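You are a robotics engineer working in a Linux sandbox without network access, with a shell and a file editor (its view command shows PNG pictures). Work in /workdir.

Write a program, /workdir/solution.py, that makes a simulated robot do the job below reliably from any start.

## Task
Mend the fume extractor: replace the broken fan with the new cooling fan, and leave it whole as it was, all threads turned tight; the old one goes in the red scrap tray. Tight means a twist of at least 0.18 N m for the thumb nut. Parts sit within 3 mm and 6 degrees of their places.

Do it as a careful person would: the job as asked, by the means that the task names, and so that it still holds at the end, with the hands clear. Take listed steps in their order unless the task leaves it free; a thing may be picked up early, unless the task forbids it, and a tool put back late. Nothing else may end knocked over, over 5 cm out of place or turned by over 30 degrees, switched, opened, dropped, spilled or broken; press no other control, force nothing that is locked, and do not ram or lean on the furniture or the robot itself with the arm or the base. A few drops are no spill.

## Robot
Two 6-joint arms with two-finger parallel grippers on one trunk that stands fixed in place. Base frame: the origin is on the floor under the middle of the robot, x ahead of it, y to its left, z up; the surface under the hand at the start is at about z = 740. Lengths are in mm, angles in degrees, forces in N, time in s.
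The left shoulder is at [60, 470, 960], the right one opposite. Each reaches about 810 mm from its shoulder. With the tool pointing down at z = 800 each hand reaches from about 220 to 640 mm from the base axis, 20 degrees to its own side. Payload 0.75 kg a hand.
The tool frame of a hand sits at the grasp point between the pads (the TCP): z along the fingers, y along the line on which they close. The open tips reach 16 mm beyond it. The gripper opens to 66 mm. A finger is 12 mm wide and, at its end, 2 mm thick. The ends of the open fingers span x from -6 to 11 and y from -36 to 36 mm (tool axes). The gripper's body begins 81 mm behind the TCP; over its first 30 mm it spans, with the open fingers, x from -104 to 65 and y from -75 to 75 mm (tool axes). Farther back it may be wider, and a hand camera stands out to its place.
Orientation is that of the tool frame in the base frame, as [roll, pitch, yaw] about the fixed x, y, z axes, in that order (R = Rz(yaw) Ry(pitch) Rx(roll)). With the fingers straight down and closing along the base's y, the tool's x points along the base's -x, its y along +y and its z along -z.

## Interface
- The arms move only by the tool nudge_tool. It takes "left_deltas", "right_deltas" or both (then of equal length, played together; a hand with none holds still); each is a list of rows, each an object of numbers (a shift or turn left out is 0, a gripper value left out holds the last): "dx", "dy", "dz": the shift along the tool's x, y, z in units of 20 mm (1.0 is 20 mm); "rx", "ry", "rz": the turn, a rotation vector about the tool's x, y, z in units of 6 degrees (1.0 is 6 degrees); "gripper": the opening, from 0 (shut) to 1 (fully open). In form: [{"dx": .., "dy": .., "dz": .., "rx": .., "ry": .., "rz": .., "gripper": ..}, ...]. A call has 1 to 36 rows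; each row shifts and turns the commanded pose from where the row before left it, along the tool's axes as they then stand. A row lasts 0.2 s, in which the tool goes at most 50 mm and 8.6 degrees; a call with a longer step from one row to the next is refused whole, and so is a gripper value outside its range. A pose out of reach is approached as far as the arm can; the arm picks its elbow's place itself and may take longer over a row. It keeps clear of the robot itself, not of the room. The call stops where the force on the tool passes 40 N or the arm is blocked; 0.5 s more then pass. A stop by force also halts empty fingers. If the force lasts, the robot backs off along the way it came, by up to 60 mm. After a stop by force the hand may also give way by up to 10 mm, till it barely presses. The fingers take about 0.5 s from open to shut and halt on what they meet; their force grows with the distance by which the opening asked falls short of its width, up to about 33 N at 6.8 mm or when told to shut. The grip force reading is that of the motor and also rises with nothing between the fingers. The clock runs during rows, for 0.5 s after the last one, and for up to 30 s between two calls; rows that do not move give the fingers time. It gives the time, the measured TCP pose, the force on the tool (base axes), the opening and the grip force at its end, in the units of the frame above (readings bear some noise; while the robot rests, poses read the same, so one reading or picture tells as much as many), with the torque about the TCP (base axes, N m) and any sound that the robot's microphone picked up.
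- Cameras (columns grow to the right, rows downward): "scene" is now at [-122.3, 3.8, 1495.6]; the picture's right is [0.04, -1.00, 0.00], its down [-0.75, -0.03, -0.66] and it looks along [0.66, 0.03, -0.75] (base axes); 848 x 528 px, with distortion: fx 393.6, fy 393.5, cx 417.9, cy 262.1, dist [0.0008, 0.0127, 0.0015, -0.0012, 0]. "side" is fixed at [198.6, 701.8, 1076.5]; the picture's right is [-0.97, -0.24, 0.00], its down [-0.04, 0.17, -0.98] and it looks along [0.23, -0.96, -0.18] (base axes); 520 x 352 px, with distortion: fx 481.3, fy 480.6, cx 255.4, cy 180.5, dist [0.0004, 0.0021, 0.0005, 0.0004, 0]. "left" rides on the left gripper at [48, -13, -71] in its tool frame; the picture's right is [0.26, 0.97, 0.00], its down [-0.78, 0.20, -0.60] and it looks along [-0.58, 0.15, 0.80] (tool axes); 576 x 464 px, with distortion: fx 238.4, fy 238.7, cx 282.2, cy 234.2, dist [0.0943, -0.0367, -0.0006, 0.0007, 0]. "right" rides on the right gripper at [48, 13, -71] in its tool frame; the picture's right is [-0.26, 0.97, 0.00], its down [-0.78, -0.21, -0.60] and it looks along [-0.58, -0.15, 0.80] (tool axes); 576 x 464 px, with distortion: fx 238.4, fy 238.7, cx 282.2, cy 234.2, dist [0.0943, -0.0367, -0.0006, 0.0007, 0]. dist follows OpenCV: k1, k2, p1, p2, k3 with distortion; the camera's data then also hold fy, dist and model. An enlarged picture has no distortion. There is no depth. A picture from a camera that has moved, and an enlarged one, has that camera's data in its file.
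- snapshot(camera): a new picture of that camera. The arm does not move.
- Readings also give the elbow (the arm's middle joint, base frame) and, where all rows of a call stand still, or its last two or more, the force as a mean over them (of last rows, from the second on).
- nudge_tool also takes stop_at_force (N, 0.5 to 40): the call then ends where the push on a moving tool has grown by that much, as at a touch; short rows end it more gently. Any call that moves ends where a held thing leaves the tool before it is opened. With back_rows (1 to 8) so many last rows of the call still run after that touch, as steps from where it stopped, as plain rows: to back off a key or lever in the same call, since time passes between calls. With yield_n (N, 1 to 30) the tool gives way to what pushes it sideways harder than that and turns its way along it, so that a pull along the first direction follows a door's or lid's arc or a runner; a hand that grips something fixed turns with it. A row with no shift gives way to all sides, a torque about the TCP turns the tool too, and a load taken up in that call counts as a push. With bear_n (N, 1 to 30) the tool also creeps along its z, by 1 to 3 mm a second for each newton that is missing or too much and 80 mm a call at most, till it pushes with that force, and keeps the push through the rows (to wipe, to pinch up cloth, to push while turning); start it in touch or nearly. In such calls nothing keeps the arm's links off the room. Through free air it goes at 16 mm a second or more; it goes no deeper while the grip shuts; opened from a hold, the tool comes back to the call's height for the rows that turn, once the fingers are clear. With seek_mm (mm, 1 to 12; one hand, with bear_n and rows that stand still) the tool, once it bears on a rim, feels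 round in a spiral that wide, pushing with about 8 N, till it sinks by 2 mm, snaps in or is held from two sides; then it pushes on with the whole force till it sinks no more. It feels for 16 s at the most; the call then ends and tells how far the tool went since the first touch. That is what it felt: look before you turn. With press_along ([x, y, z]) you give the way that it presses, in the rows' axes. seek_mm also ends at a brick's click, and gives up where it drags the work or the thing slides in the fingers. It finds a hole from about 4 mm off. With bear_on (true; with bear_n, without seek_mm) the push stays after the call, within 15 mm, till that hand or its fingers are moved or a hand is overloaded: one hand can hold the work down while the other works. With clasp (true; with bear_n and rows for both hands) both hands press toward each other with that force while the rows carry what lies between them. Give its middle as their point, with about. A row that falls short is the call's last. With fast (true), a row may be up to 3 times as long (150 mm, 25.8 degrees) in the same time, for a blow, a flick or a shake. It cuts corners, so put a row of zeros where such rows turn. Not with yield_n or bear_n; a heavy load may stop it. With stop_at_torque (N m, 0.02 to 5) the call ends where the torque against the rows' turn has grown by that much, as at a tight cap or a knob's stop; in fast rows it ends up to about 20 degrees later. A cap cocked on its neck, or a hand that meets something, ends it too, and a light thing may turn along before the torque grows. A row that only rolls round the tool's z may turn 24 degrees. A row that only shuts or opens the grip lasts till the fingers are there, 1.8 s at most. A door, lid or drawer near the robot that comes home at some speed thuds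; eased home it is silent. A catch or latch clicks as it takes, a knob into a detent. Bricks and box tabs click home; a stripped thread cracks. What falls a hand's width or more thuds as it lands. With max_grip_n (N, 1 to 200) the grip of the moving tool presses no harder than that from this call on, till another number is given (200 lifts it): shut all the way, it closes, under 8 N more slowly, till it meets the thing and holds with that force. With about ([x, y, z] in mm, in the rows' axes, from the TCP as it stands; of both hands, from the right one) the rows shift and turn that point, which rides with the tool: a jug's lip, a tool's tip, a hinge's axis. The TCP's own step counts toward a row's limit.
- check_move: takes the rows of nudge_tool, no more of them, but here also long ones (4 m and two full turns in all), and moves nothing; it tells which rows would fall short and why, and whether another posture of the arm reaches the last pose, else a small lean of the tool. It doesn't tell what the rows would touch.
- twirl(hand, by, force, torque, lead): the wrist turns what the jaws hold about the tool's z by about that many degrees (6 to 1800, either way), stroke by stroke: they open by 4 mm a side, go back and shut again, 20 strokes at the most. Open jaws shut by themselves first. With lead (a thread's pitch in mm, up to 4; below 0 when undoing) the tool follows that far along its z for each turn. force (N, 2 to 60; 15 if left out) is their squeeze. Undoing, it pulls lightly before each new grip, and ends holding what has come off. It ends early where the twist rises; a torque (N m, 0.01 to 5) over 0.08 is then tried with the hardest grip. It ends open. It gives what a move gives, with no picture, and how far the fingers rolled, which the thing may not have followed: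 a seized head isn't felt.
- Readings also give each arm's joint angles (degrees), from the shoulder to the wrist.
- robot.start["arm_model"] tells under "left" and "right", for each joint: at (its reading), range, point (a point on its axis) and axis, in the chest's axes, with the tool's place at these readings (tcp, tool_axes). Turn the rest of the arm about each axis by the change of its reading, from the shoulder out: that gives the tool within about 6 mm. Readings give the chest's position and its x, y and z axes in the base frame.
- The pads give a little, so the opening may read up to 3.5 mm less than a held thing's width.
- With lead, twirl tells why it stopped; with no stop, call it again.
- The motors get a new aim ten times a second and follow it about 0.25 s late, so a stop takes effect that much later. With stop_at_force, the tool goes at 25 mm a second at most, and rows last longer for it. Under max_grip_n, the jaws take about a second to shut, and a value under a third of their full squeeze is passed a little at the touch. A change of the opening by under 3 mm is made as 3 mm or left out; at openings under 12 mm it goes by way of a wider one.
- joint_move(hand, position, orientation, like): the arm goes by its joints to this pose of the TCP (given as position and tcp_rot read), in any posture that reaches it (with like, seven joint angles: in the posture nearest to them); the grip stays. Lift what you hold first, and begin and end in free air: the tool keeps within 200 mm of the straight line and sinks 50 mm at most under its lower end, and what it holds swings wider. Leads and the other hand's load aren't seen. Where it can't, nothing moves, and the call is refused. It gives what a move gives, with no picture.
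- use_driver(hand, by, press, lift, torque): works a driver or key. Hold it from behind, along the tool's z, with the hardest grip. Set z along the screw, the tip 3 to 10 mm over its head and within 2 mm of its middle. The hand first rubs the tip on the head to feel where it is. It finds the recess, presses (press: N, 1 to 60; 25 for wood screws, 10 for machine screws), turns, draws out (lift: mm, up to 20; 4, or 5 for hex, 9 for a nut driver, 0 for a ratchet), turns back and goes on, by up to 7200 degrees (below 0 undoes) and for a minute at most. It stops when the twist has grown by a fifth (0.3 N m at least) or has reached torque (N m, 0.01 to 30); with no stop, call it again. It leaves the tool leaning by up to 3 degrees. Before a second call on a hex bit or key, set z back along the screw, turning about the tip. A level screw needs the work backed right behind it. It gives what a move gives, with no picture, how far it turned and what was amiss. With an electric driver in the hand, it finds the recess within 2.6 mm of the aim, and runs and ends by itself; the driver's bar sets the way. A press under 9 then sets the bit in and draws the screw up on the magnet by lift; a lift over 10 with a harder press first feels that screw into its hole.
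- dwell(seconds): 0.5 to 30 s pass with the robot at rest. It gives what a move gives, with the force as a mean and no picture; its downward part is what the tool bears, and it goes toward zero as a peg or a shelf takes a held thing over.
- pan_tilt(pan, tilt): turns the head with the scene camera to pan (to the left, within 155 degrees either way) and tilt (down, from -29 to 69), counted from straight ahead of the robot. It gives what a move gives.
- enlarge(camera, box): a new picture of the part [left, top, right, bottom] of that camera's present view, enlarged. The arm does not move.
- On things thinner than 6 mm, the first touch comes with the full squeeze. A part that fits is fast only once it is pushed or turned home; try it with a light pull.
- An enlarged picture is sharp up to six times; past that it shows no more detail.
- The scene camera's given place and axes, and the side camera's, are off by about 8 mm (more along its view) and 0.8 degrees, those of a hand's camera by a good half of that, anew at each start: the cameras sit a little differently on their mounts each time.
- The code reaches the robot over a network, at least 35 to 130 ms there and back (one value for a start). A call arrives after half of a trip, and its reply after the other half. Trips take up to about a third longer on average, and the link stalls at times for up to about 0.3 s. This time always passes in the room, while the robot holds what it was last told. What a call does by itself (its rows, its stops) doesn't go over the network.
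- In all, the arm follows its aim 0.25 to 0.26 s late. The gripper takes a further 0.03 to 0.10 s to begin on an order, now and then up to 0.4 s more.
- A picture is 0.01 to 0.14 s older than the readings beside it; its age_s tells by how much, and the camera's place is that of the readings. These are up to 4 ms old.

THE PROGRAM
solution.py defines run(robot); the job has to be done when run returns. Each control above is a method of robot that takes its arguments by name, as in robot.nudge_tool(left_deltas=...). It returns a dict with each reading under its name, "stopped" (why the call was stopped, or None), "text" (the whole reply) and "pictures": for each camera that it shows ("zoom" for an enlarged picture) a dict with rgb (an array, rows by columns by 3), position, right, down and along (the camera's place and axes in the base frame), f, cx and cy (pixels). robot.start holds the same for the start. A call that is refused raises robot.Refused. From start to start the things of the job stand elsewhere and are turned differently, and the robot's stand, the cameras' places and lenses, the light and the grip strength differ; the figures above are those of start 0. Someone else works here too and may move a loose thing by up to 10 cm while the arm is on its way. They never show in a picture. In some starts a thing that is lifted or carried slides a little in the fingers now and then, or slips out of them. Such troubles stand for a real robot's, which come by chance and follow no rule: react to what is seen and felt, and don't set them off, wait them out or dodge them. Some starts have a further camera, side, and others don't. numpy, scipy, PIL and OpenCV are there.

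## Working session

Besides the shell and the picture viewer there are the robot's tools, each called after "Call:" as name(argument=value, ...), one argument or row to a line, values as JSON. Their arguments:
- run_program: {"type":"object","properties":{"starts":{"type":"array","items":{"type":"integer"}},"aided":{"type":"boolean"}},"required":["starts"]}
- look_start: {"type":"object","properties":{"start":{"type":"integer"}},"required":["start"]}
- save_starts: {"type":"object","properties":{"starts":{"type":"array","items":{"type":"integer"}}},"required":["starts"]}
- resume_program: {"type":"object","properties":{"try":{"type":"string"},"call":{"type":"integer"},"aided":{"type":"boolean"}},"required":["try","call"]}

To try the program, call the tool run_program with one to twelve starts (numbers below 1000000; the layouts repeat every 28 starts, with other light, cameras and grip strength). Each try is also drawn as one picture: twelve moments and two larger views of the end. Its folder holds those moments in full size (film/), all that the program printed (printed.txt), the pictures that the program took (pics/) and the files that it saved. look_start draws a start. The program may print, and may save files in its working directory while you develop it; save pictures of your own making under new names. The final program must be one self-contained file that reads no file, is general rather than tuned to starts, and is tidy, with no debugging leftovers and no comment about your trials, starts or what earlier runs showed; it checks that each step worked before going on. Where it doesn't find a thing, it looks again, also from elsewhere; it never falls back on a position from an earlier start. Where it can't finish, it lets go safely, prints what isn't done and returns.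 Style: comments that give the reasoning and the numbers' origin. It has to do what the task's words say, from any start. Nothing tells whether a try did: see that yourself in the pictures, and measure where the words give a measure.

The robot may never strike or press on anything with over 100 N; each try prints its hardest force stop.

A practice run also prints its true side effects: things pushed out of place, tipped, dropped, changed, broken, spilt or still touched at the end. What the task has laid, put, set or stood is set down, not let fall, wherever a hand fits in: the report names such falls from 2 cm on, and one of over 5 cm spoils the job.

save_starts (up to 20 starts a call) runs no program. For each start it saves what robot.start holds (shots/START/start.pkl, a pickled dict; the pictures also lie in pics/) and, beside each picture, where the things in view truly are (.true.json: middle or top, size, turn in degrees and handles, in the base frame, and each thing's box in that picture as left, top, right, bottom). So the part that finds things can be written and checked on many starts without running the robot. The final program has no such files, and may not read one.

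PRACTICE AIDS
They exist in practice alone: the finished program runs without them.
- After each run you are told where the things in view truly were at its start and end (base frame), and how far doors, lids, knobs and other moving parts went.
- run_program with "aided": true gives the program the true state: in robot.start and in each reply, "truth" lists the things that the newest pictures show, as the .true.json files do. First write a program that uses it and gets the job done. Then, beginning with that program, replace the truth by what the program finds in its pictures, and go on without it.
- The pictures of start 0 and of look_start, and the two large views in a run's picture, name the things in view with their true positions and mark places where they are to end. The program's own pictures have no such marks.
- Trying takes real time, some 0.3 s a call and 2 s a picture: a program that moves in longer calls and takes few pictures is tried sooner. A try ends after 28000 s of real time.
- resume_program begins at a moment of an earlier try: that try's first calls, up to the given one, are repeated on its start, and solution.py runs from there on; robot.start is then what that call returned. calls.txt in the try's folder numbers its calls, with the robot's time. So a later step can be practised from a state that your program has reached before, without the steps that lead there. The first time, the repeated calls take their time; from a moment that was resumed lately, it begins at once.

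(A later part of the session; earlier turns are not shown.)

```bash
cd /workdir/dev; cat p6_*.py
```

```text
# ----------------------------------------------------------------------------------------------
# What stands where
# ----------------------------------------------------------------------------------------------

# Colours as bounds on three logarithms, each against the grey board in the same picture:
# brightness, red over green, and green over blue.
BLUES = ((-9, -9, -9), (0.3, -0.06, -0.1))
REDS = ((-9, 0.5, -0.3), (9, 9, 0.3))
ORANGES = ((-9, 0.35, 0.25), (9, 9, 9))
YELLOWS = ((-9, 0.0, 0.28), (9, 0.35, 9))
BLACKS = ((-9, -0.12, -0.1), (-0.4, 0.12, 0.1))
GREYS = ((-0.8, -0.15, -0.15), (0.2, 0.15, 0.15))  # the bare board, shadows included
GOOD_FIT = 0.55  # the share of edges that match is over 0.7 for a true fit, and under 0.45 by chance


class Thing:
    """A rigid thing. It lies loose, sits on another one, or is held: `local` is its pose on its host."""

    def __init__(self, name, shape, colour, period, plain=None, tumbled=None, level=DECK_Z):
        self.name, self.own, self.plain, self.tumbled, self.colour = name, shape, plain or shape, tumbled, colour
        self.seat = shift(z=level)  # where the cover, or a layer of it, belongs on the extractor
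        self.period = period  # it looks the same when turned by so many degrees (0: by any)
        self.half, self.height = shape.tops[:, :2].max(0), shape.tops[:, 2].max()
        self.host, self.local, self.parts = None, None, []
        self.doubt = np.zeros(6)  # how far (three mm, three degrees) it may be from there
        self.missed = 0  # how many times in a row it wasn't seen there
        self.fallen = False  # since it slipped out of a hand, it may lie anyhow and on anything
        self.tip = 0  # about how it then lies: face up, on its side (90) or face down (180)
        self.fumbled = 0  # how many times a hand failed to move it since

    def pose(self):
        return self.local if self.host is None else self.host.pose() @ self.local

    def put(self, host, local):
        if isinstance(self.host, Thing):
            self.host.parts.remove(self)
        if isinstance(host, Thing):
            host.parts.append(self)
        self.host, self.local = host, local

    def root(self):
        return self.host.root() if isinstance(self.host, Thing) else self

    def shape(self, plain=False, without=None):
        """With all that sits on it. The plain one has no repeating edges that a rough fit could mix up."""
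        shape = self.fallen and self.tumbled or (self.plain if plain else self.own)
        for part in self.parts:
            if part is not without:
                shape = shape.joined(part.shape(plain), part.local)
        return shape

    def middle(self):
        return apply(self.pose(), self.height / 2 * UP)

    def top(self):
        """The height of its highest point."""
        tops = self.shape().tops
        return apply(self.pose(), np.vstack([tops, tops * [1, 1, 0]]))[:, 2].max()

    def tipped(self, angle):
        """Its pose on level ground when tipped by so much about y, with its middle over the origin."""
        middle = np.abs(turn("y", angle)[2, [0, 2]]) @ [self.half[0], self.height / 2]
        return shift(z=middle) @ turn("y", angle) @ shift(z=-self.height / 2)

    def turns(self, pose):
        """All the poses that look like this one."""
        return np.array([pose @ turn("z", a) for a in range(0, 360, self.period or 30)])


def find_board(view):
    """The board is the 640 x 300 mm patch that isn't green, with green mat around it."""
    cell = 6.0
    x, y = np.meshgrid(np.arange(100, 1000, cell), np.arange(-700, 700, cell))
    points = np.stack([x, y, np.full(x.shape, BOARD_Z)], -1)
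    green = np.clip(view.tones(points) @ [-5, 10, -5] - 1, 0, 1) * view.inside(view.project(points))
    u, v = np.meshgrid(*[np.arange(-66, 67) * cell] * 2)
    found = []
    for yaw in range(-180, 0, 3):
        out = (np.abs(apply(turn("z", -yaw), np.stack([u, v, 0 * u], -1))[..., :2]) - BOARD_HALF).max(-1)
        band, edge, inner = (out > 3) & (out < 21), (out < -3) & (out > -21), out < -3
        pattern = band / band.sum() - edge / edge.sum() - inner / inner.sum()
        scores = cv2.filter2D(green, -1, pattern, borderType=cv2.BORDER_CONSTANT)
        found.append((scores.max(), yaw, points.reshape(-1, 3)[np.argmax(scores)].tolist()))
    _, yaw, middle = max(found)
    return fit_shape(view, BOARD, upright(middle, yaw), [25, 25, 15, 1.5, 1.5, 4], (20, 10, 5, 3))


class Bench:
    """The robot's hands and cameras, and what they have shown of the things."""

    def __init__(self, robot):
        self.link = Link(robot)
        self.left, self.right = self.hands = Hand(self.link, "left"), Hand(self.link, "right")
        self.base = Thing("extractor", BASE, BLUES, 180)
        self.stack = Thing("cover", STACK, BLUES, 180, PLAIN_STACK)
        self.layers = [Thing("grille", make_grille(), BLUES, 180, make_grille(False), level=DECK_Z + 37),
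                       Thing("filter", make_filter(), BLACKS, 180, level=DECK_Z + 24),
                       Thing("shroud", make_shroud(), ORANGES, 180)]  # these count only while the cover is apart
        self.nuts = {side: Thing("thumb nut", NUT, YELLOWS, 0, tumbled=TUMBLED_NUT) for side in SIDES}
        self.new_fan = Thing("new fan", WHITE_FAN, BLACKS, 90, tumbled=TUMBLED_FAN)
        self.old_fan = Thing("broken fan", ANY_FAN, BLACKS, 90, tumbled=TUMBLED_FAN)
        self.kept_fan = Thing("sound fan", WHITE_FAN, BLACKS, 90)
        self.tray = Thing("scrap tray", TRAY, REDS, 180)
        self.things = [self.base, self.tray, self.stack, self.new_fan, self.old_fan, self.kept_fan,
                       *self.nuts.values(), *self.layers]
        self.stack.put(self.base, self.stack.seat)
        for side, nut in self.nuts.items():
            nut.put(self.base, nut_seat(side))
        self.board = None  # its pose
        self.overview = None  # the scene camera's whole picture, with its corrected pose
        self.clutter = np.zeros((0, 3))  # points where something lies that isn't known yet

    def roots(self, without=()):
        """The things whose place is known and that don't sit on another one."""
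        return [t for t in self.things if t.local is not None and t.root() is t and t not in without]

    def load(self, hand):
        return next((thing for thing in self.things if thing.host is hand), None)

    def has_loose_load(self, hand):
        """The fingers grip only the lowest of the cover's layers; the others slide off at a tilt of 20 degrees."""
        load = self.load(hand)
        return load is self.stack or load in self.layers and bool(load.parts)

    def cover(self):
        """Its pieces from the top down. With all layers back on the studs it is one piece again."""
        if all(layer.root() is self.base for layer in self.layers):
            for layer in self.layers:
                layer.put(None, None)
            self.stack.put(self.base, self.stack.seat)
        if self.stack.local is not None:
            return [self.stack]
        return self.layers[1:] if self.layers[0].host is self.layers[1] else self.layers

    def is_another(self, thing, pose):
        """Whether a nut or fan seen here would be one of its like whose place is known."""
        middle = apply(pose, thing.height / 2 * UP)
        return any(norm(t.middle() - middle) < 0.9 * thing.height for t in self.things
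                   if t is not thing and t.period == thing.period != 180 and t.local is not None)

    def other(self, hand):
        return self.right if hand is self.left else self.left

    def inset(self, points):
        """How far inside the board's outline the points lie."""
        return (BOARD_HALF - np.abs(apply(inv(self.board), points)[..., :2])).min(-1)

    def board_points(self, margin, cell):
        x, y = np.meshgrid(*(np.arange(-half - margin, half + margin + 1, cell) for half in BOARD_HALF))
        return apply(self.board, np.stack([x, y, 0 * x], -1))

    def masked(self, view, own_hiders, *subjects):
        """Let the view know of all that may hide the subjects."""
        view.hiders = own_hiders + [(t.shape().grown(2), inv(view.pose) @ t.pose()) for t in self.roots(subjects)]
        return view

    def lay(self, thing, pose, doubt):
        """Note where a loose thing lies. It lies flat on the board, unless it hangs over the edge."""
        flat = self.inset(pose[:3, 3]) > min(30, thing.half.min() + 5) and not thing.fallen
        thing.put(None, levelled(pose, BOARD_Z) if flat else pose)
        thing.doubt = np.array([doubt, doubt, 0, 0, 0, doubt] if flat else [doubt, doubt, 3, 6, 6, doubt], float)

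    # -- the scene camera

    def level_scene(self):
        """The board is level and of known height, which corrects the scene camera's given pose."""
        for pan, tilt in ((0, 48), (-15, 55), (15, 40)):
            self.link.call("pan_tilt", pan=pan, tilt=tilt)
            self.overview = self.link.picture("scene")
            fit = find_board(self.overview)
            if fit.share > GOOD_FIT:
                self.board = fit.pose
                fit = fit_shape(self.scene_view(self.board_points(30, 20)), BOARD, fit.pose, [25, 25, 15, 1.5, 1.5, 4], (5, 3, 2))
                self.board = levelled(fit.pose, BOARD_Z)
                self.overview.pose = self.board @ inv(fit.pose) @ self.overview.pose
                return
        raise Trouble("the parts board was not found")

    def scene_view(self, points):
        """An enlarged picture that holds these points."""
        view = self.link.picture("scene", self.overview.box(points, 4))
        view.pose = self.overview.pose
        return view

    def against_board(self, view, points):
        """Brightness, red over green and green over blue at the points, against the board's grey."""
        spots = self.board_points(-15, 15).reshape(-1, 3)
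        spots = spots[view.shows(spots)]
        grey = np.median(view.tones(spots), 0) if len(spots) else np.zeros(3)
        return (view.tones(points) - grey) @ np.transpose([LIGHT, (1, -1, 0), (0, 1, -1)])

    def coloured(self, view, points, bounds):
        colours = self.against_board(view, points)
        return np.all((colours > bounds[0]) & (colours < bounds[1]), -1)

    def hub_light(self, view, pose):
        """Against the board, a sound fan's white hub is about 0.45 lighter, and the burnt-out one's brown as much darker."""
        return np.median(self.against_board(view, apply(pose, [(5 * x, 5 * y, 18.25) for x, y in SQUARE]))[:, 0])

    def patches(self, view, thing):
        """The middles of up to six patches of the thing's colour on and around the board, the likeliest first."""
        cell = 4.0
        points = self.board_points(100, cell) + 0.7 * thing.shape().tops[:, 2].max() * UP
        mask = self.coloured(view, points, thing.colour) & view.shows(points.reshape(-1, 3)).reshape(points.shape[:2])
        # The heat is high at a patch of the thing's size with little of that colour around it.
        steps = np.arange(-2.4, 2.4, cell / thing.half.max())
        radius = np.hypot(*np.meshgrid(steps, steps))
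        disc, ring = radius < 1.2, np.abs(radius - 2) < 0.3
        heat = cv2.filter2D(mask.astype(np.float32), -1, disc / disc.sum() - 1.5 * ring / ring.sum())
        middles = []
        while len(middles) < 6 and heat.max() > 0.05:
            middles.append(points.reshape(-1, 3)[np.argmax(heat)])
            heat[np.linalg.norm(points - middles[-1], axis=-1) < 1.5 * thing.half.max()] = 0
        return middles

    def search(self, view, thing):
        """The best fit of the thing, lying face up, at the patches of its colour."""
        plain, full, fits = thing.shape(True), thing.shape(), [Fit(None)]
        for middle in self.patches(view, thing):
            if max(fit.share for fit in fits) > 0.8:
                break
            if thing.local is not None and norm(middle - thing.middle()) > 120 + thing.half.max():  # it may be moved by 100 mm
                continue
            tries = [slide_shape(view, plain, upright((*middle[:2], BOARD_Z), yaw), 0.4 * thing.half.max() + 5)
                     for yaw in range(0, thing.period or 1, 10)]
            for guess, _ in sorted(tries, key=lambda found: -found[1])[:3]:
                guess = self.dropped(view, guess)
                fit = sight(view, plain, full, guess, 10, self.freedom(thing, guess), tries=2)
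                lies = tilt_of(fit.pose) < 22 and abs(fit.pose[2, 3] - BOARD_Z + 3) < 9 and not self.is_another(thing, fit.pose)
                if lies and (thing.period != 90 or (self.hub_light(view, fit.pose) > -0.15) == (thing.own is WHITE_FAN)):
                    fits.append(fit)
        return max(fits, key=lambda fit: fit.share)

    def dropped(self, view, pose):
        """The level pose on the board that lies on the same line of sight."""
        middle = view.on_level(view.project(pose[:3, 3]), BOARD_Z)[0]
        return upright(middle, yaw_of(pose))

    def freedom(self, thing, pose):
        """How far a fit may move a thing that lies about here."""
        flat = self.inset(pose[:3, 3]) > 35
        return [15, 15, *((2, 1, 1) if flat else (5, 8, 8)), 10 if thing.period else 0]

    def loose(self):
        return [t for t in self.things if t.host is None and not t.fallen
                and (t.local is not None or t in (self.base, self.tray, self.new_fan))]

    def survey(self, view, things):
        """Find these loose things anew; gives those that this view doesn't show."""
        own_hiders, missing = list(view.hiders), []
        for thing in things:
            fit = Fit(None) if thing.local is None else sight(
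                self.masked(view, own_hiders, thing), thing.shape(True), thing.shape(), thing.local, 12,
                self.freedom(thing, thing.local))
            if fit.share > GOOD_FIT:
                self.lay(thing, fit.pose, 1.5)
            else:
                missing.append(thing)
        for thing in list(missing):
            fit = self.search(self.masked(view, own_hiders, *missing), thing)
            if fit.share > GOOD_FIT:
                turns = thing.turns(fit.pose)
                same = 0 if thing.local is None else np.argmin([angle_of(inv(thing.local) @ T) for T in turns])
                self.lay(thing, turns[same], 1.5)
                missing.remove(thing)
        return missing

    # -- the hands' cameras

    def find_load(self, view, hand, load):
        """What is held may have slid between the pads, or swung about the line on which they close."""
        swings = [shift(*PAD) @ turn("y", angle) @ shift(*-PAD) @ load.local for angle in (12, -12, 24, -24, 36, -36)]
        slides = [load.local @ shift(z=-down) for down in np.arange(8, load.shape().tops[:, 2].max() - 4, 8)]
        fit = Fit(None)
        for k, guess in enumerate([load.local] + slides + swings):
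            if fit.share < 0.65:
                found = sight(view, load.shape(True), load.shape(), hand.pose() @ guess, 6, [3, 3, 3, 4, 4, 4 if load.period else 0])
                fit = found if found.share > fit.share + 0.1 * bool(k) else fit
        load.missed = 0 if fit.share > GOOD_FIT else load.missed + 1
        if load.missed:
            raise Trouble(f"the {load.name} doesn't sit in the hand as it did")
        load.local = inv(hand.pose()) @ fit.pose
        if load is self.stack:
            self.check_layers(hand)

    def check_layers(self, hand):
        """Where the cover has slid down in the fingers, they have kept only the layers that their tips are beside."""
        base = self.stack.local @ inv(self.stack.seat)  # the frame of the layers' seats, in the hand
        tips = apply(inv(base), TIP * UP)[2]
        kept = [layer for layer in self.layers if layer.seat[2, 3] + layer.height > tips + 1] or self.layers[:1]
        if kept != self.layers:
            self.drop(self.stack)
            host, local = hand, base
            for layer in kept[::-1]:
                layer.put(host, local @ layer.seat)
                layer.fallen, host, local = False, layer, inv(layer.seat)
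            raise Trouble("the cover has come apart in the hand")

    def look(self, hand, thing=None, without=None, within=18.0, clear=False):
        """Take a picture, and learn from it how the hand holds its load and how it stands to the thing.

        clear: ask for a good view of it, since from afar a few edges may fit at a wrong tilt."""
        view, load = hand.view(), self.load(hand)
        fingers = view.hiders
        if load is not None:
            self.find_load(view, hand, load)
        if thing is not None and thing is not load:
            expected, within = thing.pose(), within + 12 * min(thing.missed, 2)  # it may be the arm that is out
            spread = [10, 10, 10, 6, 6, 6 if thing.period else 0] if thing.period or thing.fallen else [10, 10, 5, 1, 1, 0]
            fit = sight(self.masked(view, fingers, thing), thing.shape(True), thing.shape(False, without), expected, within + 10, spread)
            off = twist(inv(expected) @ fit.pose)
            poor = fit.share < 0.7 or fit.count < 150 if clear else fit.share < GOOD_FIT
            if poor or norm(off[:3]) > within or abs(np.degrees(off[5])) > 12:
                thing.missed += 1
                raise Trouble(f"the {thing.name} is not where it was")
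            hand.doubt[6:, 6:] += np.eye(3) * 10 ** 2 * bool(thing.missed)
            thing.missed = 0
            self.lay(thing, hand.fix(view, expected, thing.doubt, fit), 0.4)
        return view

    def measure(self, view, part, spread, reach=5):
        """Fit one part of the extractor by itself, and note how it sits there."""
        rest = part.host.shape(without=part)
        hiders = view.hiders
        view.hiders = hiders + [(rest.grown(-0.5), inv(view.pose) @ part.host.pose())]
        fit = sight(view, part.shape(True), part.shape(), part.pose(), reach, spread)
        view.hiders = hiders
        part.missed = 0 if fit.share > GOOD_FIT else part.missed + 1
        if part.missed:
            raise Trouble(f"the {part.name} is not where it should be")
        part.local = inv(part.host.pose()) @ fit.pose

    # -- what has fallen

    def fallen(self):
        return [thing for thing in self.things if thing.fallen]

    def drop(self, thing):
        """Note that the thing may now lie anyhow, somewhere about here. The cover's layers are apart then."""
        pose, pieces = thing.pose(), self.layers if thing is self.stack else [thing, *thing.parts]
        thing.put(None, None)
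        for piece in pieces:
            # Sunk into the board till it is seen, it only keeps other things from being laid there.
            piece.put(None, levelled(pose, BOARD_Z - piece.height - 5))
            piece.fallen, piece.tip, piece.missed, piece.fumbled = True, 0, 0, 0

    def see_clutter(self, view):
        """Note where the board should show but doesn't. Strips under 18 mm wide are fringes of known things, or its label."""
        points = self.board_points(-16, 6)
        odd = self.masked(view, []).shows(points.reshape(-1, 3)).reshape(points.shape[:2]) & ~self.coloured(view, points, GREYS)
        self.clutter = points[cv2.morphologyEx(odd.astype(np.uint8), cv2.MORPH_OPEN, np.ones((3, 3)), borderValue=0) > 0]

    def unlike(self, view, thing):
        """Let the view pass over the known things of the same colour."""
        view.hiders = view.hiders + [(t.own.grown(3), inv(view.pose) @ t.pose()) for t in self.things
                                     if t.colour is thing.colour and t.local is not None and not t.fallen]
        return view

    def recognise(self, view, thing, point):
        """The pose of a fallen thing near the line of sight through this point, or None."""
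        plain, full, size = thing.shape(True), thing.shape(), thing.half.max()
        # Coarser steps do for smaller things. A fan's frame, the filter and the grille are alike on both faces.
        step, most = {0: (30, 180), 90: (15, 90), 180: (7.5, 90)}[thing.period]
        ways = [turn("ZYZ", [yaw, tip, spin]) @ shift(z=-thing.height / 2)
                for tip in np.arange(0, most + 1, min(2 * step, 30))
                for yaw in np.arange(0, 360 if tip % 180 else thing.period or 1, step)
                for spin in {0, thing.period / 2 if tip % 180 else 0}]
        seats = []
        if thing in self.layers:  # edge on, any straight line would pass for one; and none stands on its end
            ways = [way for way in ways if unit(view.pose[:3, 3] - point) @ way[:3, 2] > 0.4 and abs(way[2, 0]) < 0.75]
            seats = [self.base.pose() @ thing.seat]

        def guesses():
            yield from seats
            tries = [slide_shape(view, plain, shift(*view.on_level(view.project(point), BOARD_Z + z)[0]) @ way, size + 5)
                     for z in (12, 40, 68, 96, 120) for way in ways]
            yield from (guess for guess, _ in sorted(tries, key=lambda found: -found[1])[:24])
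        best, pose = 0.65, None
        for guess in guesses():
            fit = sight(view, plain, full, guess, 10, [15, 15, 15, 15, 15, 15 if thing.period else 0], tries=2)
            # With so much freedom a few edges always fit, so those out of sight count as missing, up to a large number.
            eye = apply(inv(fit.pose), view.pose[:3, 3])
            edges = np.sum(~full.hides(eye, full.edges_from(eye)[:, :3], -0.35))
            share = min(fit.share, fit.count / (0.6 * len(full.edges) if seats else max(edges, 50)))
            height = apply(fit.pose, thing.height / 2 * UP)[2] - BOARD_Z
            if share > best and -12 < height < 150 and not self.is_another(thing, fit.pose):
                best, pose = share, fit.pose
            if seats and best > 0.85:
                break
        return None if pose is None else self.facing(view, thing, pose)

    def facing(self, view, thing, pose):
        """The pose with the right face on top; None if the view is too nearly edge on to tell."""
        slant = unit(view.pose[:3, 3] - apply(pose, thing.height / 2 * UP)) @ pose[:3, 2]
        if thing.period == 0 and abs(slant) > 0.7 and self.shows_boss(view, pose, NUT_H * (slant > 0)) == (slant > 0):
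            pose = sight(view, thing.tumbled, thing.tumbled, pose @ turned_over(NUT_H), 5, [8, 8, 15, 20, 20, 0]).pose
        if thing is self.new_fan:
            pose = pose if slant > 0 else pose @ turned_over(FAN_H)
            hub, corners = (np.median(view.tones(apply(pose, [(a * x, b * y, z) for x, y in SQUARE])) @ LIGHT)
                            for a, b, z in ((4, 4, 19), (22.5, 14, FAN_H)))
            pose = pose if hub > corners + 0.4 else pose @ turned_over(FAN_H)  # from below, the hub is as dark as the frame
        return pose if abs(slant) > 0.18 else None

    def shows_boss(self, view, pose, z):
        """Along a nut's axis both faces have one outline, but a dark ring round the boss dips by 0.15 or more."""
        angles, radii = np.meshgrid(np.radians(np.arange(0, 360, 15)), np.arange(4.8, 10, 0.25))
        light = view.tones(apply(pose, np.stack([radii * np.cos(angles), radii * np.sin(angles), 0 * radii + z], -1))) @ LIGHT
        beside = np.minimum(np.maximum.accumulate(light), np.maximum.accumulate(light[::-1])[::-1])
        return np.median((beside - light).max(0)) > 0.07

    def spot(self, hand, place, things):
        """Look for these fallen things with the hand's camera, first near this place; gives those that it shows."""
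        with contextlib.suppress(Trouble):  # the extractor corrects the arm's readings, if it is in sight
            self.look(hand, self.base, clear=True)
        seen = []
        for thing in things:
            size, patches = thing.half.max(), self.patches(self.unlike(hand.view(), thing), thing)
            points = sorted(patches, key=lambda patch: norm(patch - place))[:2]
            for point in points + [place] * all(norm(point - place) > size for point in points):
                corners = point + (size + 35) * np.array(list(itertools.product(SIDES, repeat=3)))
                pose = self.recognise(hand.close_view(corners), thing, point)
                if pose is not None:
                    self.note_fallen(thing, pose)
                    seen.append(thing)
                    break
        return seen

    def note_fallen(self, thing, pose):
        """Of the poses that look alike, note the one that `Thing.tipped` would give."""
        thing.tip = 90 * round(np.degrees(np.arccos(np.clip(pose[2, 2], -1, 1))) / 90)
        downhill = np.degrees(np.arctan2(-pose[2, 1], -pose[2, 0]))
        self.lay(thing, pose @ turn("z", downhill - wrap(downhill, thing.period or 1)), 3)
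```

```bash
cd /workdir/dev; cat p7_*.py
```

```text
# ----------------------------------------------------------------------------------------------
# Choosing hands, grips and places
# ----------------------------------------------------------------------------------------------

TRAVEL_Z = 900.0  # the nuts' tops are at 849, and a held part hangs up to 25 mm under the TCP
NUT_GRIP = shift(z=21) @ DOWN  # on the nut's axis, the fingertips 5 mm above what it stands on
SLACK = 13.0  # nearer to its full stretch than this, the arm is hard to steer


def grip_at(lean, x=0.0, z=13.0):
    """The tool's pose on a flat-sided thing. A lean about the closing line adds 3 mm of reach a degree."""
    return shift(x, 0, z) @ DOWN @ turn("y", lean) @ shift(*-PAD)


LEANS = (0, 8, -8, 16, -16, 23, -23, 30, -30, 36, -36, 40, -40)  # at 40 the gripper's body is 12 mm above the board
# The whole extractor is held by its shroud, anywhere along it.
SLIDE_GRIPS = [turn("z", side) @ grip_at(lean, x, DECK_Z + 13)
               for lean in (0, 12, -12, 24, -24) for x in (0, -25, 25, -50, 50) for side in (0, 180)]


def strain(tool):
    """What a lean counts against a grip, on the scale of the planner's other scores."""
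    return (tilt_of(tool) / 16) ** 2


def raised(tools):
    tools = np.array(tools)
    tools[..., 2, 3] = np.maximum(tools[..., 2, 3], TRAVEL_Z)
    return tools


class Stop:
    """A place where a thing is to be taken or left: the poses that will do, and what it sits on there."""

    def __init__(self, poses, host=None, costs=0.0, room=15.0):
        self.poses, self.host, self.costs, self.room = np.array(poses), host, costs, room


class Planner:
    def __init__(self, bench):
        self.bench = bench

    def opening(self, thing):
        """The fingers' gap around a thing: 5 mm or more a side, as far as the gripper opens."""
        return {0: 38.0, 90: 62.0, 180: 66.0}[thing.period]

    def grips(self, thing, most=max(LEANS)):
        """From all its like sides, those that lean by so many degrees at most. On a low thing the fingers go deeper."""
        height = thing.half[0] if thing.tip == 90 else 13 if thing.height > NUT_H else 10
        return [inv(thing.tipped(thing.tip)) @ turn("z", side) @ grip_at(lean, z=height) for lean in LEANS if abs(lean) <= most
                for side in range(0, 360, 180 if thing.tip == 90 else thing.period or 30)]

    def obstacles(self, *without):
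        return np.vstack([np.zeros((0, 3))] + [apply(t.pose(), t.shape().tops) for t in self.bench.roots(without)])

    def ease(self, hand, tools):
        """0 for poses of the tool that the hand comes down on with ease, less for others, minus infinity if it can't."""
        slack = np.minimum(hand.slack(tools), hand.slack(raised(tools)))
        bend, roll = hand.posture(tools)
        able = (slack > SLACK) & (np.abs(roll) < 160) & (bend > 30) & (bend < 105)  # a straight wrist would whirl
        able &= tools[..., 2, 2] < -np.cos(np.radians(max(LEANS) + 3))
        cramped = np.maximum(300 - tools[..., 0, 3], 0) / 40  # near the trunk
        return np.where(able, -(np.maximum(40 - slack, 0) / 22) ** 2 - (roll / 220) ** 2 - cramped ** 2, -np.inf)

    def rate(self, hand, thing, grip, stop):
        """How well each pose of the stop suits this grip: by reach, and by room for fingers and gripper."""
        tools = stop.poses @ grip
        scores = self.ease(hand, tools) - stop.costs
        if stop.host is self.bench.base and thing.period:  # there, only the sides along the extractor are free
            scores[np.abs(tools[:, :3, 1] @ stop.host.pose()[:3, 1]) < 0.9] = -np.inf
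        able = np.isfinite(scores)
        if able.any():
            others = self.obstacles(thing, stop.host)
            room = make_jaws(self.opening(thing)).clearance(tools[able], others)
            if stop.host is not None:
                others = np.vstack([others, apply(stop.host.pose(), stop.host.shape().tops)])
            above = np.minimum(GRIPPER.clearance(tools[able], others), GRIPPER.clearance(grip[None], thing.shape().tops))
            crowding = np.maximum(1 - room / stop.room, 0) ** 2 + np.maximum(1 - above / 15, 0) ** 2
            scores[able] -= np.where((room > 1) & (above > 4), 4 * crowding, np.inf)
        return scores

    def choose(self, thing, grips, *stops, hands=None):
        """The best hand and grip for all these stops, with the thing's pose at each; None if there is none."""
        best, choice = -np.inf, None
        if any(len(stop.poses) == 0 for stop in stops):
            return None
        for hand in hands or self.bench.hands:
            for grip in grips:
                total, poses = -strain(stops[0].poses[0] @ grip), []
                for stop in stops:
                    if total > best:
                        scores = self.rate(hand, thing, grip, stop)
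                        total += scores.max()
                        poses.append(stop.poses[np.argmax(scores)])
                if total > best:
                    best, choice = total, (hand, grip, poses)
        return choice

    def fetch(self, thing, grips, stop):
        """The same for taking the thing from where it is now to the stop."""
        return self.choose(thing, grips, Stop([thing.pose()], thing.host), stop)

    def can_take(self, thing):
        return self.choose(thing, self.grips(thing), Stop([thing.pose()])) is not None

    def in_tray(self):
        tray = self.bench.tray
        return Stop([tray.pose() @ shift(z=TRAY_FLOOR) @ turn("z", a) for a in range(0, 360, 15)], tray)

    def on_pegs(self, side):
        return Stop(self.bench.new_fan.turns(self.bench.base.pose() @ fan_seat(side)), self.bench.base)

    def kept_free(self, thing):
        """The nuts come off first, but the cover has fewer spots to choose from, so they leave it its best one."""
        stack = self.bench.stack
        choice = thing.period == 0 and stack.host is self.bench.base and self.fetch(stack, self.grips(stack, 36), self.aside(stack))
        return [apply(choice[2][1], STACK.tops)] if choice else []

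    def room(self, thing, poses, *more):
        """How far the thing would stay from all others at these poses; 0 where it wouldn't be on the board.

        Room is short when the cover has come apart, so a layer's ends may then overhang."""
        half = np.minimum(thing.half, 35) if thing in self.bench.layers else thing.half
        corners = np.array([[sx * half[0], sy * half[1], 0, 1] for sx, sy in SQUARE])
        on_board = self.bench.inset((corners @ poses.transpose(0, 2, 1))[..., :3]).min(1) > 8
        column, room = Shape(), np.zeros(len(poses))
        column.block(*thing.half, 3 if thing.period else NUT_R, -20, 120)
        room[on_board] = column.clearance(poses[on_board], np.vstack([self.obstacles(thing), self.bench.clutter, *more]))
        return room

    def free_spots(self, thing, near):
        """The places on the board where the whole thing has room, the nearer to a point the better."""
        middles = self.bench.board_points(-10, 20).reshape(-1, 3)
        turned = [levelled(self.bench.board, 0)[:3, :3] @ turn("z", a)[:3, :3] for a in range(0, 360, 30)]
        poses = np.array([frame(rot, middle) for middle in middles for rot in turned])
        room = self.room(thing, poses, *self.kept_free(thing))
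        costs = np.linalg.norm(poses[:, :2, 3] - near[:2], axis=1) / 100 + 3 * np.maximum(1 - room / 45, 0) ** 2
        return Stop(poses[room > 5] @ thing.tipped(thing.tip), costs=costs[room > 5], room=35)

    def aside(self, thing):
        """Where a thing may be left for now, face up or nearer to that. One grip turns it by 80 degrees at most.

        It is twice as wide as thick, so it stays on its side if let go within 22 degrees of that, and else drops on a face.
        The board hasn't room for three layers, so they are piled with the one on top that goes back first."""
        upper = [layer for layer in self.bench.layers if thing in self.bench.layers and layer.seat[2, 3] > thing.seat[2, 3]]
        for pile in upper:
            if pile.host is None and not pile.fallen and all(part in upper for part in pile.parts):
                return Stop(thing.turns(levelled(pile.pose(), pile.top())), pile)
        spots = self.free_spots(thing, thing.pose()[:3, 3])
        ends = {0: [0], 90: [20, 35, 50], 180: [100, -100, 105, -105]}[thing.tip]
        return Stop(np.vstack([spots.poses @ inv(thing.tipped(thing.tip)) @ thing.tipped(end) for end in ends]),
                    costs=np.concatenate([spots.costs + abs(end) / 30 for end in ends]), room=spots.room)

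    def relay(self, thing, grips, stop):
        """The first leg on the way to a stop that no single grip gets the thing to, by one or two free spots."""
        middle = (thing.pose()[:3, 3] + stop.poses[np.argmin(stop.costs), :3, 3]) / 2
        for _ in range(2):
            spots = self.free_spots(thing, middle)
            if len(spots.poses) == 0:
                break
            onward = np.full(len(spots.poses), -np.inf)
            for hand in self.bench.hands:
                for grip in grips:
                    score = self.rate(hand, thing, grip, stop).max() - strain(spots.poses[0] @ grip)
                    if np.isfinite(score):
                        onward = np.maximum(onward, score + self.rate(hand, thing, grip, spots))
            stop, grips = Stop(spots.poses, costs=-onward, room=25), self.grips(thing)
            choice = self.fetch(thing, grips, stop)
            if choice is not None:
                return choice
        raise Trouble(f"no hand can bring the {thing.name} to its place")

    def drag_plan(self, thing):
        """Hand, the tool's pose with its shut tips on the thing, and the way to draw them.

        What leans is drawn downhill, a layer that stands on edge is tipped face up, and else it goes away from its neighbours."""
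        pose, middle, others = thing.pose(), thing.middle(), self.obstacles(thing)
        offsets = (middle - others[others[:, 2] > middle[2]])[:, :2]
        way = np.r_[unit(np.sum(offsets / np.sum(offsets ** 2, 1, keepdims=True) ** 2, 0)), 0]
        if thing.period == 180 and tilt_of(pose) > 20:
            way = unit(pose[:3, 2] * [1, 1, 0]) * (1 if tilt_of(pose) < 78 else -1)
        way = way * (45 if thing.period == 180 else 20)
        rise = np.min(np.r_[thing.half, thing.height / 2] / np.maximum(np.abs(pose[2, :3]), 1e-3))
        tools = np.array([upright(middle + rise * UP, yaw) @ DOWN @ turn("y", lean) @ shift(-PAD[0], 0, -TIP)
                          for yaw in range(0, 360, 15) for lean in LEANS])
        room = np.minimum(make_jaws(0).clearance(tools, others), GRIPPER.clearance(tools, others))
        costs = np.where(room > 0, [strain(tool) for tool in tools] - np.minimum(room, 10) / 3, np.inf)
        scores = np.array([self.ease(hand, tools) + self.ease(hand, shift(*way) @ tools) - costs for hand in self.bench.hands])
        if not np.isfinite(scores.max()):
            raise Trouble(f"no hand can get at the {thing.name}")
        k, best = np.unravel_index(np.argmax(scores), scores.shape)
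        return self.bench.hands[k], tools[best], way

    def slide_plan(self, goal):
        """Hand, grip and the poses on the way for sliding the extractor to the goal; None if it can't be done."""
        base = self.bench.base
        way = np.array([between(base.pose(), goal, share) for share in np.linspace(0, 1, 7)])
        room = BASE.clearance(way, self.obstacles(base) * [1, 1, 0] + (BOARD_Z + 20) * UP)
        if room.min() < min(10, room[0] - 1, room[-1] - 1):
            return None
        best, choice = -np.inf, None
        for hand in self.bench.hands:
            for grip in SLIDE_GRIPS:
                total = -strain(grip) - (grip[0, 3] / 60) ** 2
                if total + self.ease(hand, way @ grip).min() > best:
                    total += self.rate(hand, base, grip, Stop(way)).min()
                    if total > best:
                        best, choice = total, (hand, grip)
        return choice

    def fans_get_through(self, pose):
        """Whether the hands could change either fan if the extractor stood open here, give or take 5 degrees."""
        bench, base = self.bench, self.bench.base
        now, parts, base.parts = base.local, base.parts, []
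        try:
            for side, yaw in SQUARE:
                base.local = pose @ turn("z", 5 * yaw)
                bench.old_fan.put(base, fan_seat(side))
                for fan, lean, stop in ((bench.old_fan, 36, self.in_tray()), (bench.new_fan, 23, self.on_pegs(side))):
                    if self.fetch(fan, self.grips(fan, lean), stop) is None:
                        self.relay(fan, self.grips(fan, lean), stop)
            return True
        except Trouble:
            return False
        finally:
            bench.old_fan.put(None, None)
            base.local, base.parts = now, parts

    def working_pose(self):
        """Where the extractor should stand for the repair, as near as may be to where it does.

        A nut needs an upright tool, which only reaches 580 mm; the cover and the fans allow a lean."""
        bench, base = self.bench, self.bench.base
        now = base.pose()
        poses = np.array([now] + [upright((x, y, BOARD_Z), yaw_of(now) + a) for x in range(340, 500, 10)
                                  for y in range(-100, 181, 10) for a in range(-120, 121, 10)])

        def easiest(seat, grips, left_cost=0.0, right_cost=0.0):
            return np.max([self.ease(hand, poses @ seat @ turn("z", side) @ grip) - strain(grip) - cost
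                           for hand, cost in zip(bench.hands, (left_cost, right_cost))
                           for grip in grips for side in (0, 180)], 0)
        # The tray and the new fan crowd the right side: the cover had best go to the left one, and
        # the right hand had best change the fan. A lean the other way would put its camera on a stud.
        scores = easiest(bench.stack.seat, [grip_at(lean) for lean in (0, 8, -8, 16, -16)], right_cost=3)
        for side in SIDES:
            scores += 1.5 * easiest(nut_seat(side), [NUT_GRIP])
            scores += 0.6 * easiest(fan_seat(side), [grip_at(lean) for lean in (0, 8, 16, 23)], left_cost=5)
        corners = np.array([[90 * sx, 42 * sy, 0, 1] for sx, sy in SQUARE])
        overhang = np.maximum(-bench.inset((corners @ poses.transpose(0, 2, 1))[..., :3]).min(1), 0)
        turned = np.abs(wrap(np.degrees(np.arctan2(poses[:, 1, 0], poses[:, 0, 0])) - yaw_of(now)))
        scores[1:] -= (1.0 + np.linalg.norm(poses[:, :2, 3] - now[:2, 3], axis=1) / 100 + turned / 60 + overhang / 25)[1:]
        scores[bench.inset(poses[:, :3, 3]) < 35] = -np.inf
        ranked = [k for k in np.argsort(-scores) if np.isfinite(scores[k])]
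        room = BASE.clearance(poses[ranked], self.obstacles(base) * [1, 1, 0] + (BOARD_Z + 20) * UP)
        scores[ranked] -= np.where(room > 10, np.maximum(1 - room / 40, 0) * 2, np.inf)
        blocking = []  # poses in which it stands in the fans' way
        for k in np.argsort(-scores)[:600]:
            if np.isfinite(scores[k]) and not any(near(poses[k], pose, 15, 15) for pose in blocking if k):
                if k == 0 or self.slide_plan(poses[k]):
                    if self.fans_get_through(poses[k]):
                        return poses[k]
                    blocking.append(poses[k])
        return blocking[0] if blocking else None
```

```bash
cd /workdir/dev; sed -n 1,370p p8_*.py
```

```text
# ----------------------------------------------------------------------------------------------
# The job
# ----------------------------------------------------------------------------------------------

FIRM, GENTLE = 200.0, 15.0  # grip limits in N: none, and enough to spin a free nut
SQUEEZE = 9.0  # mm under a thing's width give the full grip; fingers told to shut would flip what slid out of them
TOUCHING = np.zeros(3)  # the force for a move that may touch but isn't to push
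TRIES = 10
FAILURES = (Trouble, ValueError, IndexError, cv2.error)  # the others come of a picture that shows too little for a fit
THREAD = 5.8  # mm above the grille at which a nut's thread begins to bear
STROKE = 300.0  # the wrist rolls 175 degrees either way; a stroke moves a nut by 0.8 mm
TWIST = 0.29  # N m, read twice; the joint's friction and the noise take up to 0.08 of that, and 0.18 is asked


class Job:
    def __init__(self, robot):
        self.bench = Bench(robot)
        self.plan = Planner(self.bench)
        self.home = None  # where the extractor stood at first
        self.fan_side = None  # the seat of the broken fan

    # -- getting about

    def cross(self, hand, goal, opening=None):
        """Go straight up to the height for travel, drawing in if the arm would be too stretched there, then to the goal."""
        rise = [hand.drawn_in(raised(hand.pose()), 7)] if hand.pose()[2, 3] < TRAVEL_Z - 5 else []
        hand.move(*rise, goal, opening=opening, step=35 if self.bench.load(hand) is None else 20, level=self.bench.has_loose_load(hand))

    def park(self, hand):
        """Beside the board, out of the other hand's and the scene camera's way."""
        pose = hand.pose()
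        lean = inv(levelled(pose @ DOWN, pose[2, 3])) @ pose if self.bench.has_loose_load(hand) else DOWN
        goal = upright((310, 420 * hand.side, 980), -10 * hand.side) @ lean
        if norm(hand.miss(goal)) > 40:
            self.cross(hand, goal)

    def travel(self, hand, goal, opening=None):
        """Come down on the goal from above."""
        self.park(self.bench.other(hand))
        self.cross(hand, raised(goal), opening)
        if goal[2, 3] < TRAVEL_Z:
            hand.move(goal, step=15)

    def whole_view(self):
        for hand in self.bench.hands:
            self.park(hand)
        points = self.bench.board_points(50, 20)
        return self.bench.scene_view([points, points + 100 * UP])

    def survey(self, *things):
        """Find the loose things: with the scene camera, and what that doesn't show with the hands' cameras."""
        bench = self.bench
        missing = bench.survey(self.whole_view(), things or bench.loose())
        for hand, x in [(hand, x) for x in (420, 320) for hand in bench.hands[::-1]]:
            if missing:
                self.travel(hand, self.lookout(hand, x, 160, bench.board))
                missing = bench.survey(hand.view(), missing)
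        for thing in missing:  # nothing is touched without another look, which then tells more
            thing.missed += 1
            if thing.local is None:
                raise Trouble(f"the {thing.name} was not found")

    def lookout(self, hand, x, y, target):
        """A pose high over the hand's side of the board, the camera looking toward the target."""
        way = target[:2, 3] - (x, y * hand.side)
        return hand.drawn_in(upright((x, y * hand.side, 930), np.degrees(np.arctan2(way[1], way[0]))) @ DOWN, 2 * SLACK)

    def calibrate(self, hand):
        """Learn how the hand's camera sits, and how far the arm is from its readings."""
        base = self.bench.base
        x, y = base.pose()[:2, 3]
        # Against a plain background over 0.92 of the fingers' edges fit; with the camera 3 mm out, up to 0.85 still do.
        for nearer, aside, least in ((0, 140, 0.92), (90, 130, 0.9), (140, 40, 0.88), (40, 190, 0.85)):
            self.travel(hand, self.lookout(hand, min(x, 430) - nearer, y * hand.side + aside, base.pose()), opening=66)
            try:
                hand.find_fingers(least)
                return self.bench.look(hand, base, within=45, clear=True)  # 6 degrees at 250 mm, and 15 mm
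            except Trouble as trouble:
                print(f"Looking from elsewhere, since {trouble}.")
        raise Trouble(f"the {hand.name} hand's camera could not be calibrated")

    def get_ready(self):
        bench = self.bench
        for hand in bench.hands:
            hand.rebase()
            self.park(hand)
        bench.level_scene()
        self.survey(bench.base)
        for hand in bench.hands:
            self.calibrate(hand)
        self.survey()
        self.home = bench.base.pose()

    # -- taking and leaving things

    def straddle(self, hand, thing, tool):
        """Bring the open fingers over the thing on their way to this pose, looking after each move.

        They clear the cover by only 4 mm, and one that came down on it would topple its loose
        layers. So there they first dip just past its top, which does no harm."""
        bench, root = self.bench, thing.root()
        grip, depth = inv(thing.pose()) @ tool, thing.top() - tool[2, 3] + TIP
        up = unit(UP - tool[:3, 1] * tool[2, 1])  # along the pads, also where the thing lies aslant

        def tips_at(height):
            return shift(*(depth + height) * up) @ thing.pose() @ grip

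        def offset():
            """Along the pads, and toward one of them."""
            view = bench.look(hand, root)
            if root is not thing:
                bench.measure(view, thing, [1.5, 1.5, 3, 2, 2, 2 if thing.period else 0])
            across = hand.pose()[:3, 1]
            return np.abs([np.cross(across, up), across] @ hand.miss(tips_at(0)))
        self.travel(hand, tips_at(44), self.plan.opening(thing))
        bench.look(hand, root)
        for _ in range(4):
            hand.place(tips_at(9), within=2, height=3, tries=2)
            for _ in range(3):
                if np.all(offset() < (2.5 if thing.period else 1.5, 1)):
                    break
                hand.place(tips_at(9), within=0.7, height=4, tries=1)
            if thing.period != 180:
                return
            hand.move(tips_at(-4), step=4, force=TOUCHING)
            if offset()[1] < 3 and hand.miss(tips_at(-4))[2] < 3:
                return
        raise Trouble(f"the fingers don't get past the top of the {thing.name}")

    def grasp(self, hand, thing, tool):
        """Bring the tool to this pose on the thing and take hold."""
        root, grip = thing.root(), inv(thing.pose()) @ tool
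        self.straddle(hand, thing, tool)
        hand.move(thing.pose() @ grip, step=6, force=TOUCHING)
        if abs(hand.miss(thing.pose() @ grip)[2]) > 2:
            hand.move(thing.pose() @ grip, force=TOUCHING)
        if hand.miss(thing.pose() @ grip)[2] > 4.5:
            raise Trouble(f"the fingers did not get down beside the {thing.name}")
        hand.play([hand.rest(), self.width(thing) - SQUEEZE], max_grip_n=FIRM)
        if not self.holds(hand, thing):
            raise Trouble(f"the fingers did not close on the {thing.name}")
        thing.put(hand, inv(hand.pose()) @ thing.pose())
        root.doubt = np.maximum(root.doubt, [1, 1, 0, 0, 0, 1])

    def width(self, thing):
        return 2 * (self.bench.stack if thing is self.bench.base else thing).half[1]

    def holds(self, hand, thing):
        """The pads give a little, so the gap may read 3.5 mm less than the thing's width."""
        return -4 < hand.gap() - self.width(thing) < 2.5

    def lift(self, hand, height):
        """Straight up and slowly, to clear pegs and studs."""
        hand.move(shift(z=height) @ hand.pose(), step=4, force=UP * 0.5)

    def sinks_to(self, hand, goal):
        hand.move(goal, step=3, force=TOUCHING)
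        return hand.miss(goal)[2] < 6

    def release(self, hand, thing, host=None):
        """Open and go up till the fingers are clear."""
        bench = self.bench
        pose = thing.pose()
        hand.play([hand.rest(), self.plan.opening(thing)])
        if host is None:
            bench.lay(thing, pose, 2)
        else:
            thing.put(host, inv(host.pose()) @ pose)
            thing.fallen = False
            host.doubt = np.maximum(host.doubt, [1, 1, 0, 0, 0, 1])
        hand.move(shift(z=thing.top() + TIP + 12 - hand.pose()[2, 3]) @ hand.pose(), step=7, force=TOUCHING)

    def pick(self, thing, stop, lean=36):
        """Take the thing so that it can be left at the stop with no more lean, if need be by way of free spots.

        Gives the hand and the pose that was chosen at the stop."""
        grips = self.plan.grips(thing, lean)
        for _ in range(4):
            choice = self.plan.fetch(thing, grips, stop)
            if choice is not None:
                return self.take(thing, *choice)
            self.set_down(*self.take(thing, *self.plan.relay(thing, grips, stop)))
        raise Trouble(f"the {thing.name} gets no nearer to its place")

    def take(self, thing, hand, grip, poses):
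        on_studs = thing.fallen or thing.period == 180 and thing.host is self.bench.base  # or may be
        self.grasp(hand, thing, poses[0] @ grip)
        self.lift(hand, 68 if on_studs else 16)
        self.bench.look(hand)
        return hand, poses[1]

    def put_aside(self, hand, looking=True):
        """Set the hand's load down on the nearest free spot, if need be the way that it lay before."""
        thing = self.bench.load(hand)
        for stop in (self.plan.aside(thing), self.plan.free_spots(thing, thing.pose()[:3, 3])):
            choice = self.plan.choose(thing, [inv(thing.local)], stop, hands=[hand])
            if choice is not None:
                return self.set_down(hand, choice[2][0], stop.host, looking)
        raise Trouble(f"there is no room for the {thing.name}")

    def move_aside(self, thing, lean=36):
        stop = self.plan.aside(thing)
        # A layer hides the pile from the camera, and a thing that is being turned over tumbles once it is let go.
        self.set_down(*self.pick(thing, stop, lean), stop.host, looking=stop.host is None and not thing.fallen)

    def set_down(self, hand, pose, host=None, looking=True):
        """Leave the hand's load at this pose on the board, in the tray or on a pile."""
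        bench, thing = self.bench, self.bench.load(hand)
        local = pose if host is None else inv(host.pose()) @ pose

        def at(height):
            return shift(z=height) @ (local if host is None else host.pose() @ local) @ inv(thing.local)
        self.travel(hand, at(25 if looking and host is None else 55))
        if looking:
            bench.look(hand, host)
            hand.move(at(8), step=8)
        for height in [-3] if looking else range(46, -4, -7):  # by feel, in steps that can't press hard
            if not self.sinks_to(hand, at(height)):
                break
        self.release(hand, thing, host)
        if looking:
            view = bench.look(hand, thing.root())
            if host is not None:
                bench.measure(view, thing, [5, 5, 3, 3, 3, 5], reach=10)

    def land(self, hand, seat, top, observe):
        """Lower the load onto pins whose tips are `top` mm over its seat, till it is well on them.

        Their tips guide it from about 1.5 mm off. Where it stays up, the soft arm presses with 6 N at most,
        and the next try aims a little aside, since the cameras may be out by as much."""
        base, thing = self.bench.base, self.bench.load(hand)
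        ends = np.outer(SIDES, [0.8 * thing.half[0] * bool(thing.period), 0, 0])

        def tips():
            return base.pose() @ shift(*aside, top) @ seat

        def offsets():
            return apply(inv(tips()) @ thing.pose(), ends) - ends

        def is_on():
            observe()
            return offsets()[:, 2].max() < -2
        for aside in ((0, 0), (0, 0), (0, 1), (0, -1), (1, 0), (-1, 0)):
            hand.place(shift(z=5) @ tips() @ inv(thing.local), step=4, within=2, height=2.5, tries=2)
            for _ in range(5):
                observe()
                if np.linalg.norm(offsets()[:, :2], axis=1).max() < 0.8:
                    break
                hand.trim(thing.pose(), tips())
            for _ in range(int((offsets()[:, 2].mean() + 10) / 1.5)):
                if offsets()[:, 2].mean() > -3.5:
                    hand.trim(thing.pose(), tips(), sink=1.5)
            if is_on():
                return
            if thing.period != 180:  # the cover would swing in the fingers once one end had found its stud
                hand.seek()
                if is_on():
                    return
            hand.move(shift(z=7 - offsets()[:, 2].min()) @ hand.pose(), step=3, force=TOUCHING)
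        raise Trouble(f"the {thing.name} does not go on its pins")

    # -- sliding the extractor

    def slide(self, goal):
        """At 10 N it is too heavy to carry, so it is slid, with 6 N of its weight taken off its rubber feet."""
        bench, base = self.bench, self.bench.base
        choice = self.plan.slide_plan(goal)
        if choice is None:
            raise Trouble("the extractor can't be slid to its place")
        hand, grip = choice
        self.grasp(hand, base, base.pose() @ grip)
        pull = 3.0
        for _ in range(6):
            start = levelled(base.pose(), BOARD_Z)
            if near(start, goal, 8, 6):
                break
            way = goal[:3, 3] - start[:3, 3]
            count = int(max(norm(way) / 5, angle_of(inv(start) @ goal) / 2.5)) + 1
            hand.move(*(between(start, goal, k / count) @ inv(base.local) for k in range(1, count + 1)),
                      force=min(pull, norm(way) / 1.5) * unit(way) + 6 * UP)
            # The soft arm stops 2.5 mm short for each newton that is missing.
            pull = np.clip(pull + (goal - base.pose())[:3, 3] @ unit(way) / 2.5, 0, 14)
        self.release(hand, base)
        bench.lay(base, base.pose(), 6)
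        bench.look(hand, base, within=30)

    def make_room(self):
        """Bring the extractor within reach, and the new fan out of its way first if it has to be."""
        bench, fan = self.bench, self.bench.new_fan
        for _ in range(5):
            goal = self.plan.working_pose()
            if goal is None:
                self.set_down(*self.pick(fan, self.plan.free_spots(fan, (bench.tray.pose()[:3, 3] + fan.pose()[:3, 3]) / 2)))
            elif near(bench.base.pose(), goal, 10, 8):
                return
            else:
                self.slide(goal)
        raise Trouble("the extractor could not be brought within reach")

    def slide_home(self):
        for _ in range(4):
            self.survey(self.bench.base)
            if near(self.bench.base.pose(), self.home, 22, 12):  # 50 mm and 30 degrees would be out of place
                return
            self.slide(self.home)
        raise Trouble("the extractor did not slide back")

    # -- the nuts

    def nut_hand(self, side):
        tool = self.bench.base.pose() @ nut_seat(side) @ NUT_GRIP
        return max(self.bench.hands, key=lambda hand: hand.slack(tool))

    def stroke_start(self, hand, nut, angle):
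        """The tool on the nut, rolled back by half of the coming stroke."""
        tool = levelled(nut.pose(), nut.pose()[2, 3]) @ NUT_GRIP
        return upright(nut.pose()[:3, 3], hand.bearing(tool) + angle / 2) @ NUT_GRIP

    def nut_lift(self, hand, side, turned=True):
        """Look how many mm the nut stands above the grille.

        The camera tells the way to the nut far better than its distance. So the line of sight is cut
        with the nut's known height before it is turned, which tells where its stud is, and later with that stud."""
        bench, base, nut = self.bench, self.bench.base, self.bench.nuts[side]
        base.doubt = np.maximum(base.doubt, [4, 4, 0, 0, 0, 3])  # a stroke may have shifted it
        view, before, seat = bench.look(hand, base), nut.local[:3, 3], nut_seat(side)[:3, 3]
        bench.measure(view, nut, [1.5, 1.5, 3, 0.5, 0.5, 0])
        eye = (inv(base.pose()) @ view.pose)[:3, 3] - NUT_H * UP
        ray = (nut.local[:3, 3] - eye) / (nut.local[2, 3] - eye[2])  # per mm of height
        height = eye[2] + (before - eye)[:2] @ ray[:2] / (ray[:2] @ ray[:2]) if turned else before[2]
        lift = np.clip(height - seat[2], 0, THREAD)
        nut.local = shift(*(eye + ray * (seat[2] + lift - eye[2])))
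        if norm((nut.local[:3, 3] - seat)[:2]) > 5:
            bench.drop(nut)
            raise Trouble("the nut is not seen on its stud")
        return lift

    def reach_nut(self, hand, side, angle):
        nut = self.bench.nuts[side]
        self.travel(hand, shift(z=45) @ self.stroke_start(hand, nut, angle), self.plan.opening(nut))
        self.bench.look(hand, self.bench.base)
        hand.place(shift(z=18) @ self.stroke_start(hand, nut, angle), within=2, height=3, tries=2)
        return self.nut_lift(hand, side, turned=False)

    def comes_off(self, hand, side):
        """Pull at the gripped nut, too lightly to lift the extractor; let go of it if it doesn't follow."""
        bench, nut, seated = self.bench, self.bench.nuts[side], hand.pose()
        on_stud = nut.local
        nut.put(hand, NUT_GRIP)
        try:
            hand.move(shift(z=8) @ seated, step=3, force=TOUCHING)
            bench.look(hand, bench.base)
            if (inv(bench.base.pose() @ nut_seat(side)) @ nut.pose())[2, 3] > 10:
                return True
        except Trouble as trouble:
            print(f"Taking hold of the nut anew, since {trouble}.")
        nut.put(bench.base, on_stud)
        hand.move(seated, step=3, force=TOUCHING)
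        hand.play([hand.rest(), self.plan.opening(nut)])
        return False

    def unscrew(self, side):
        bench, nut, hand = self.bench, self.bench.nuts[side], self.nut_hand(side)
        if nut.host is not bench.base:
            return
        lift, spare = self.reach_nut(hand, side, -STROKE), 4
        for _ in range(20):
            hand.place(self.stroke_start(hand, nut, -STROKE), tries=2)
```

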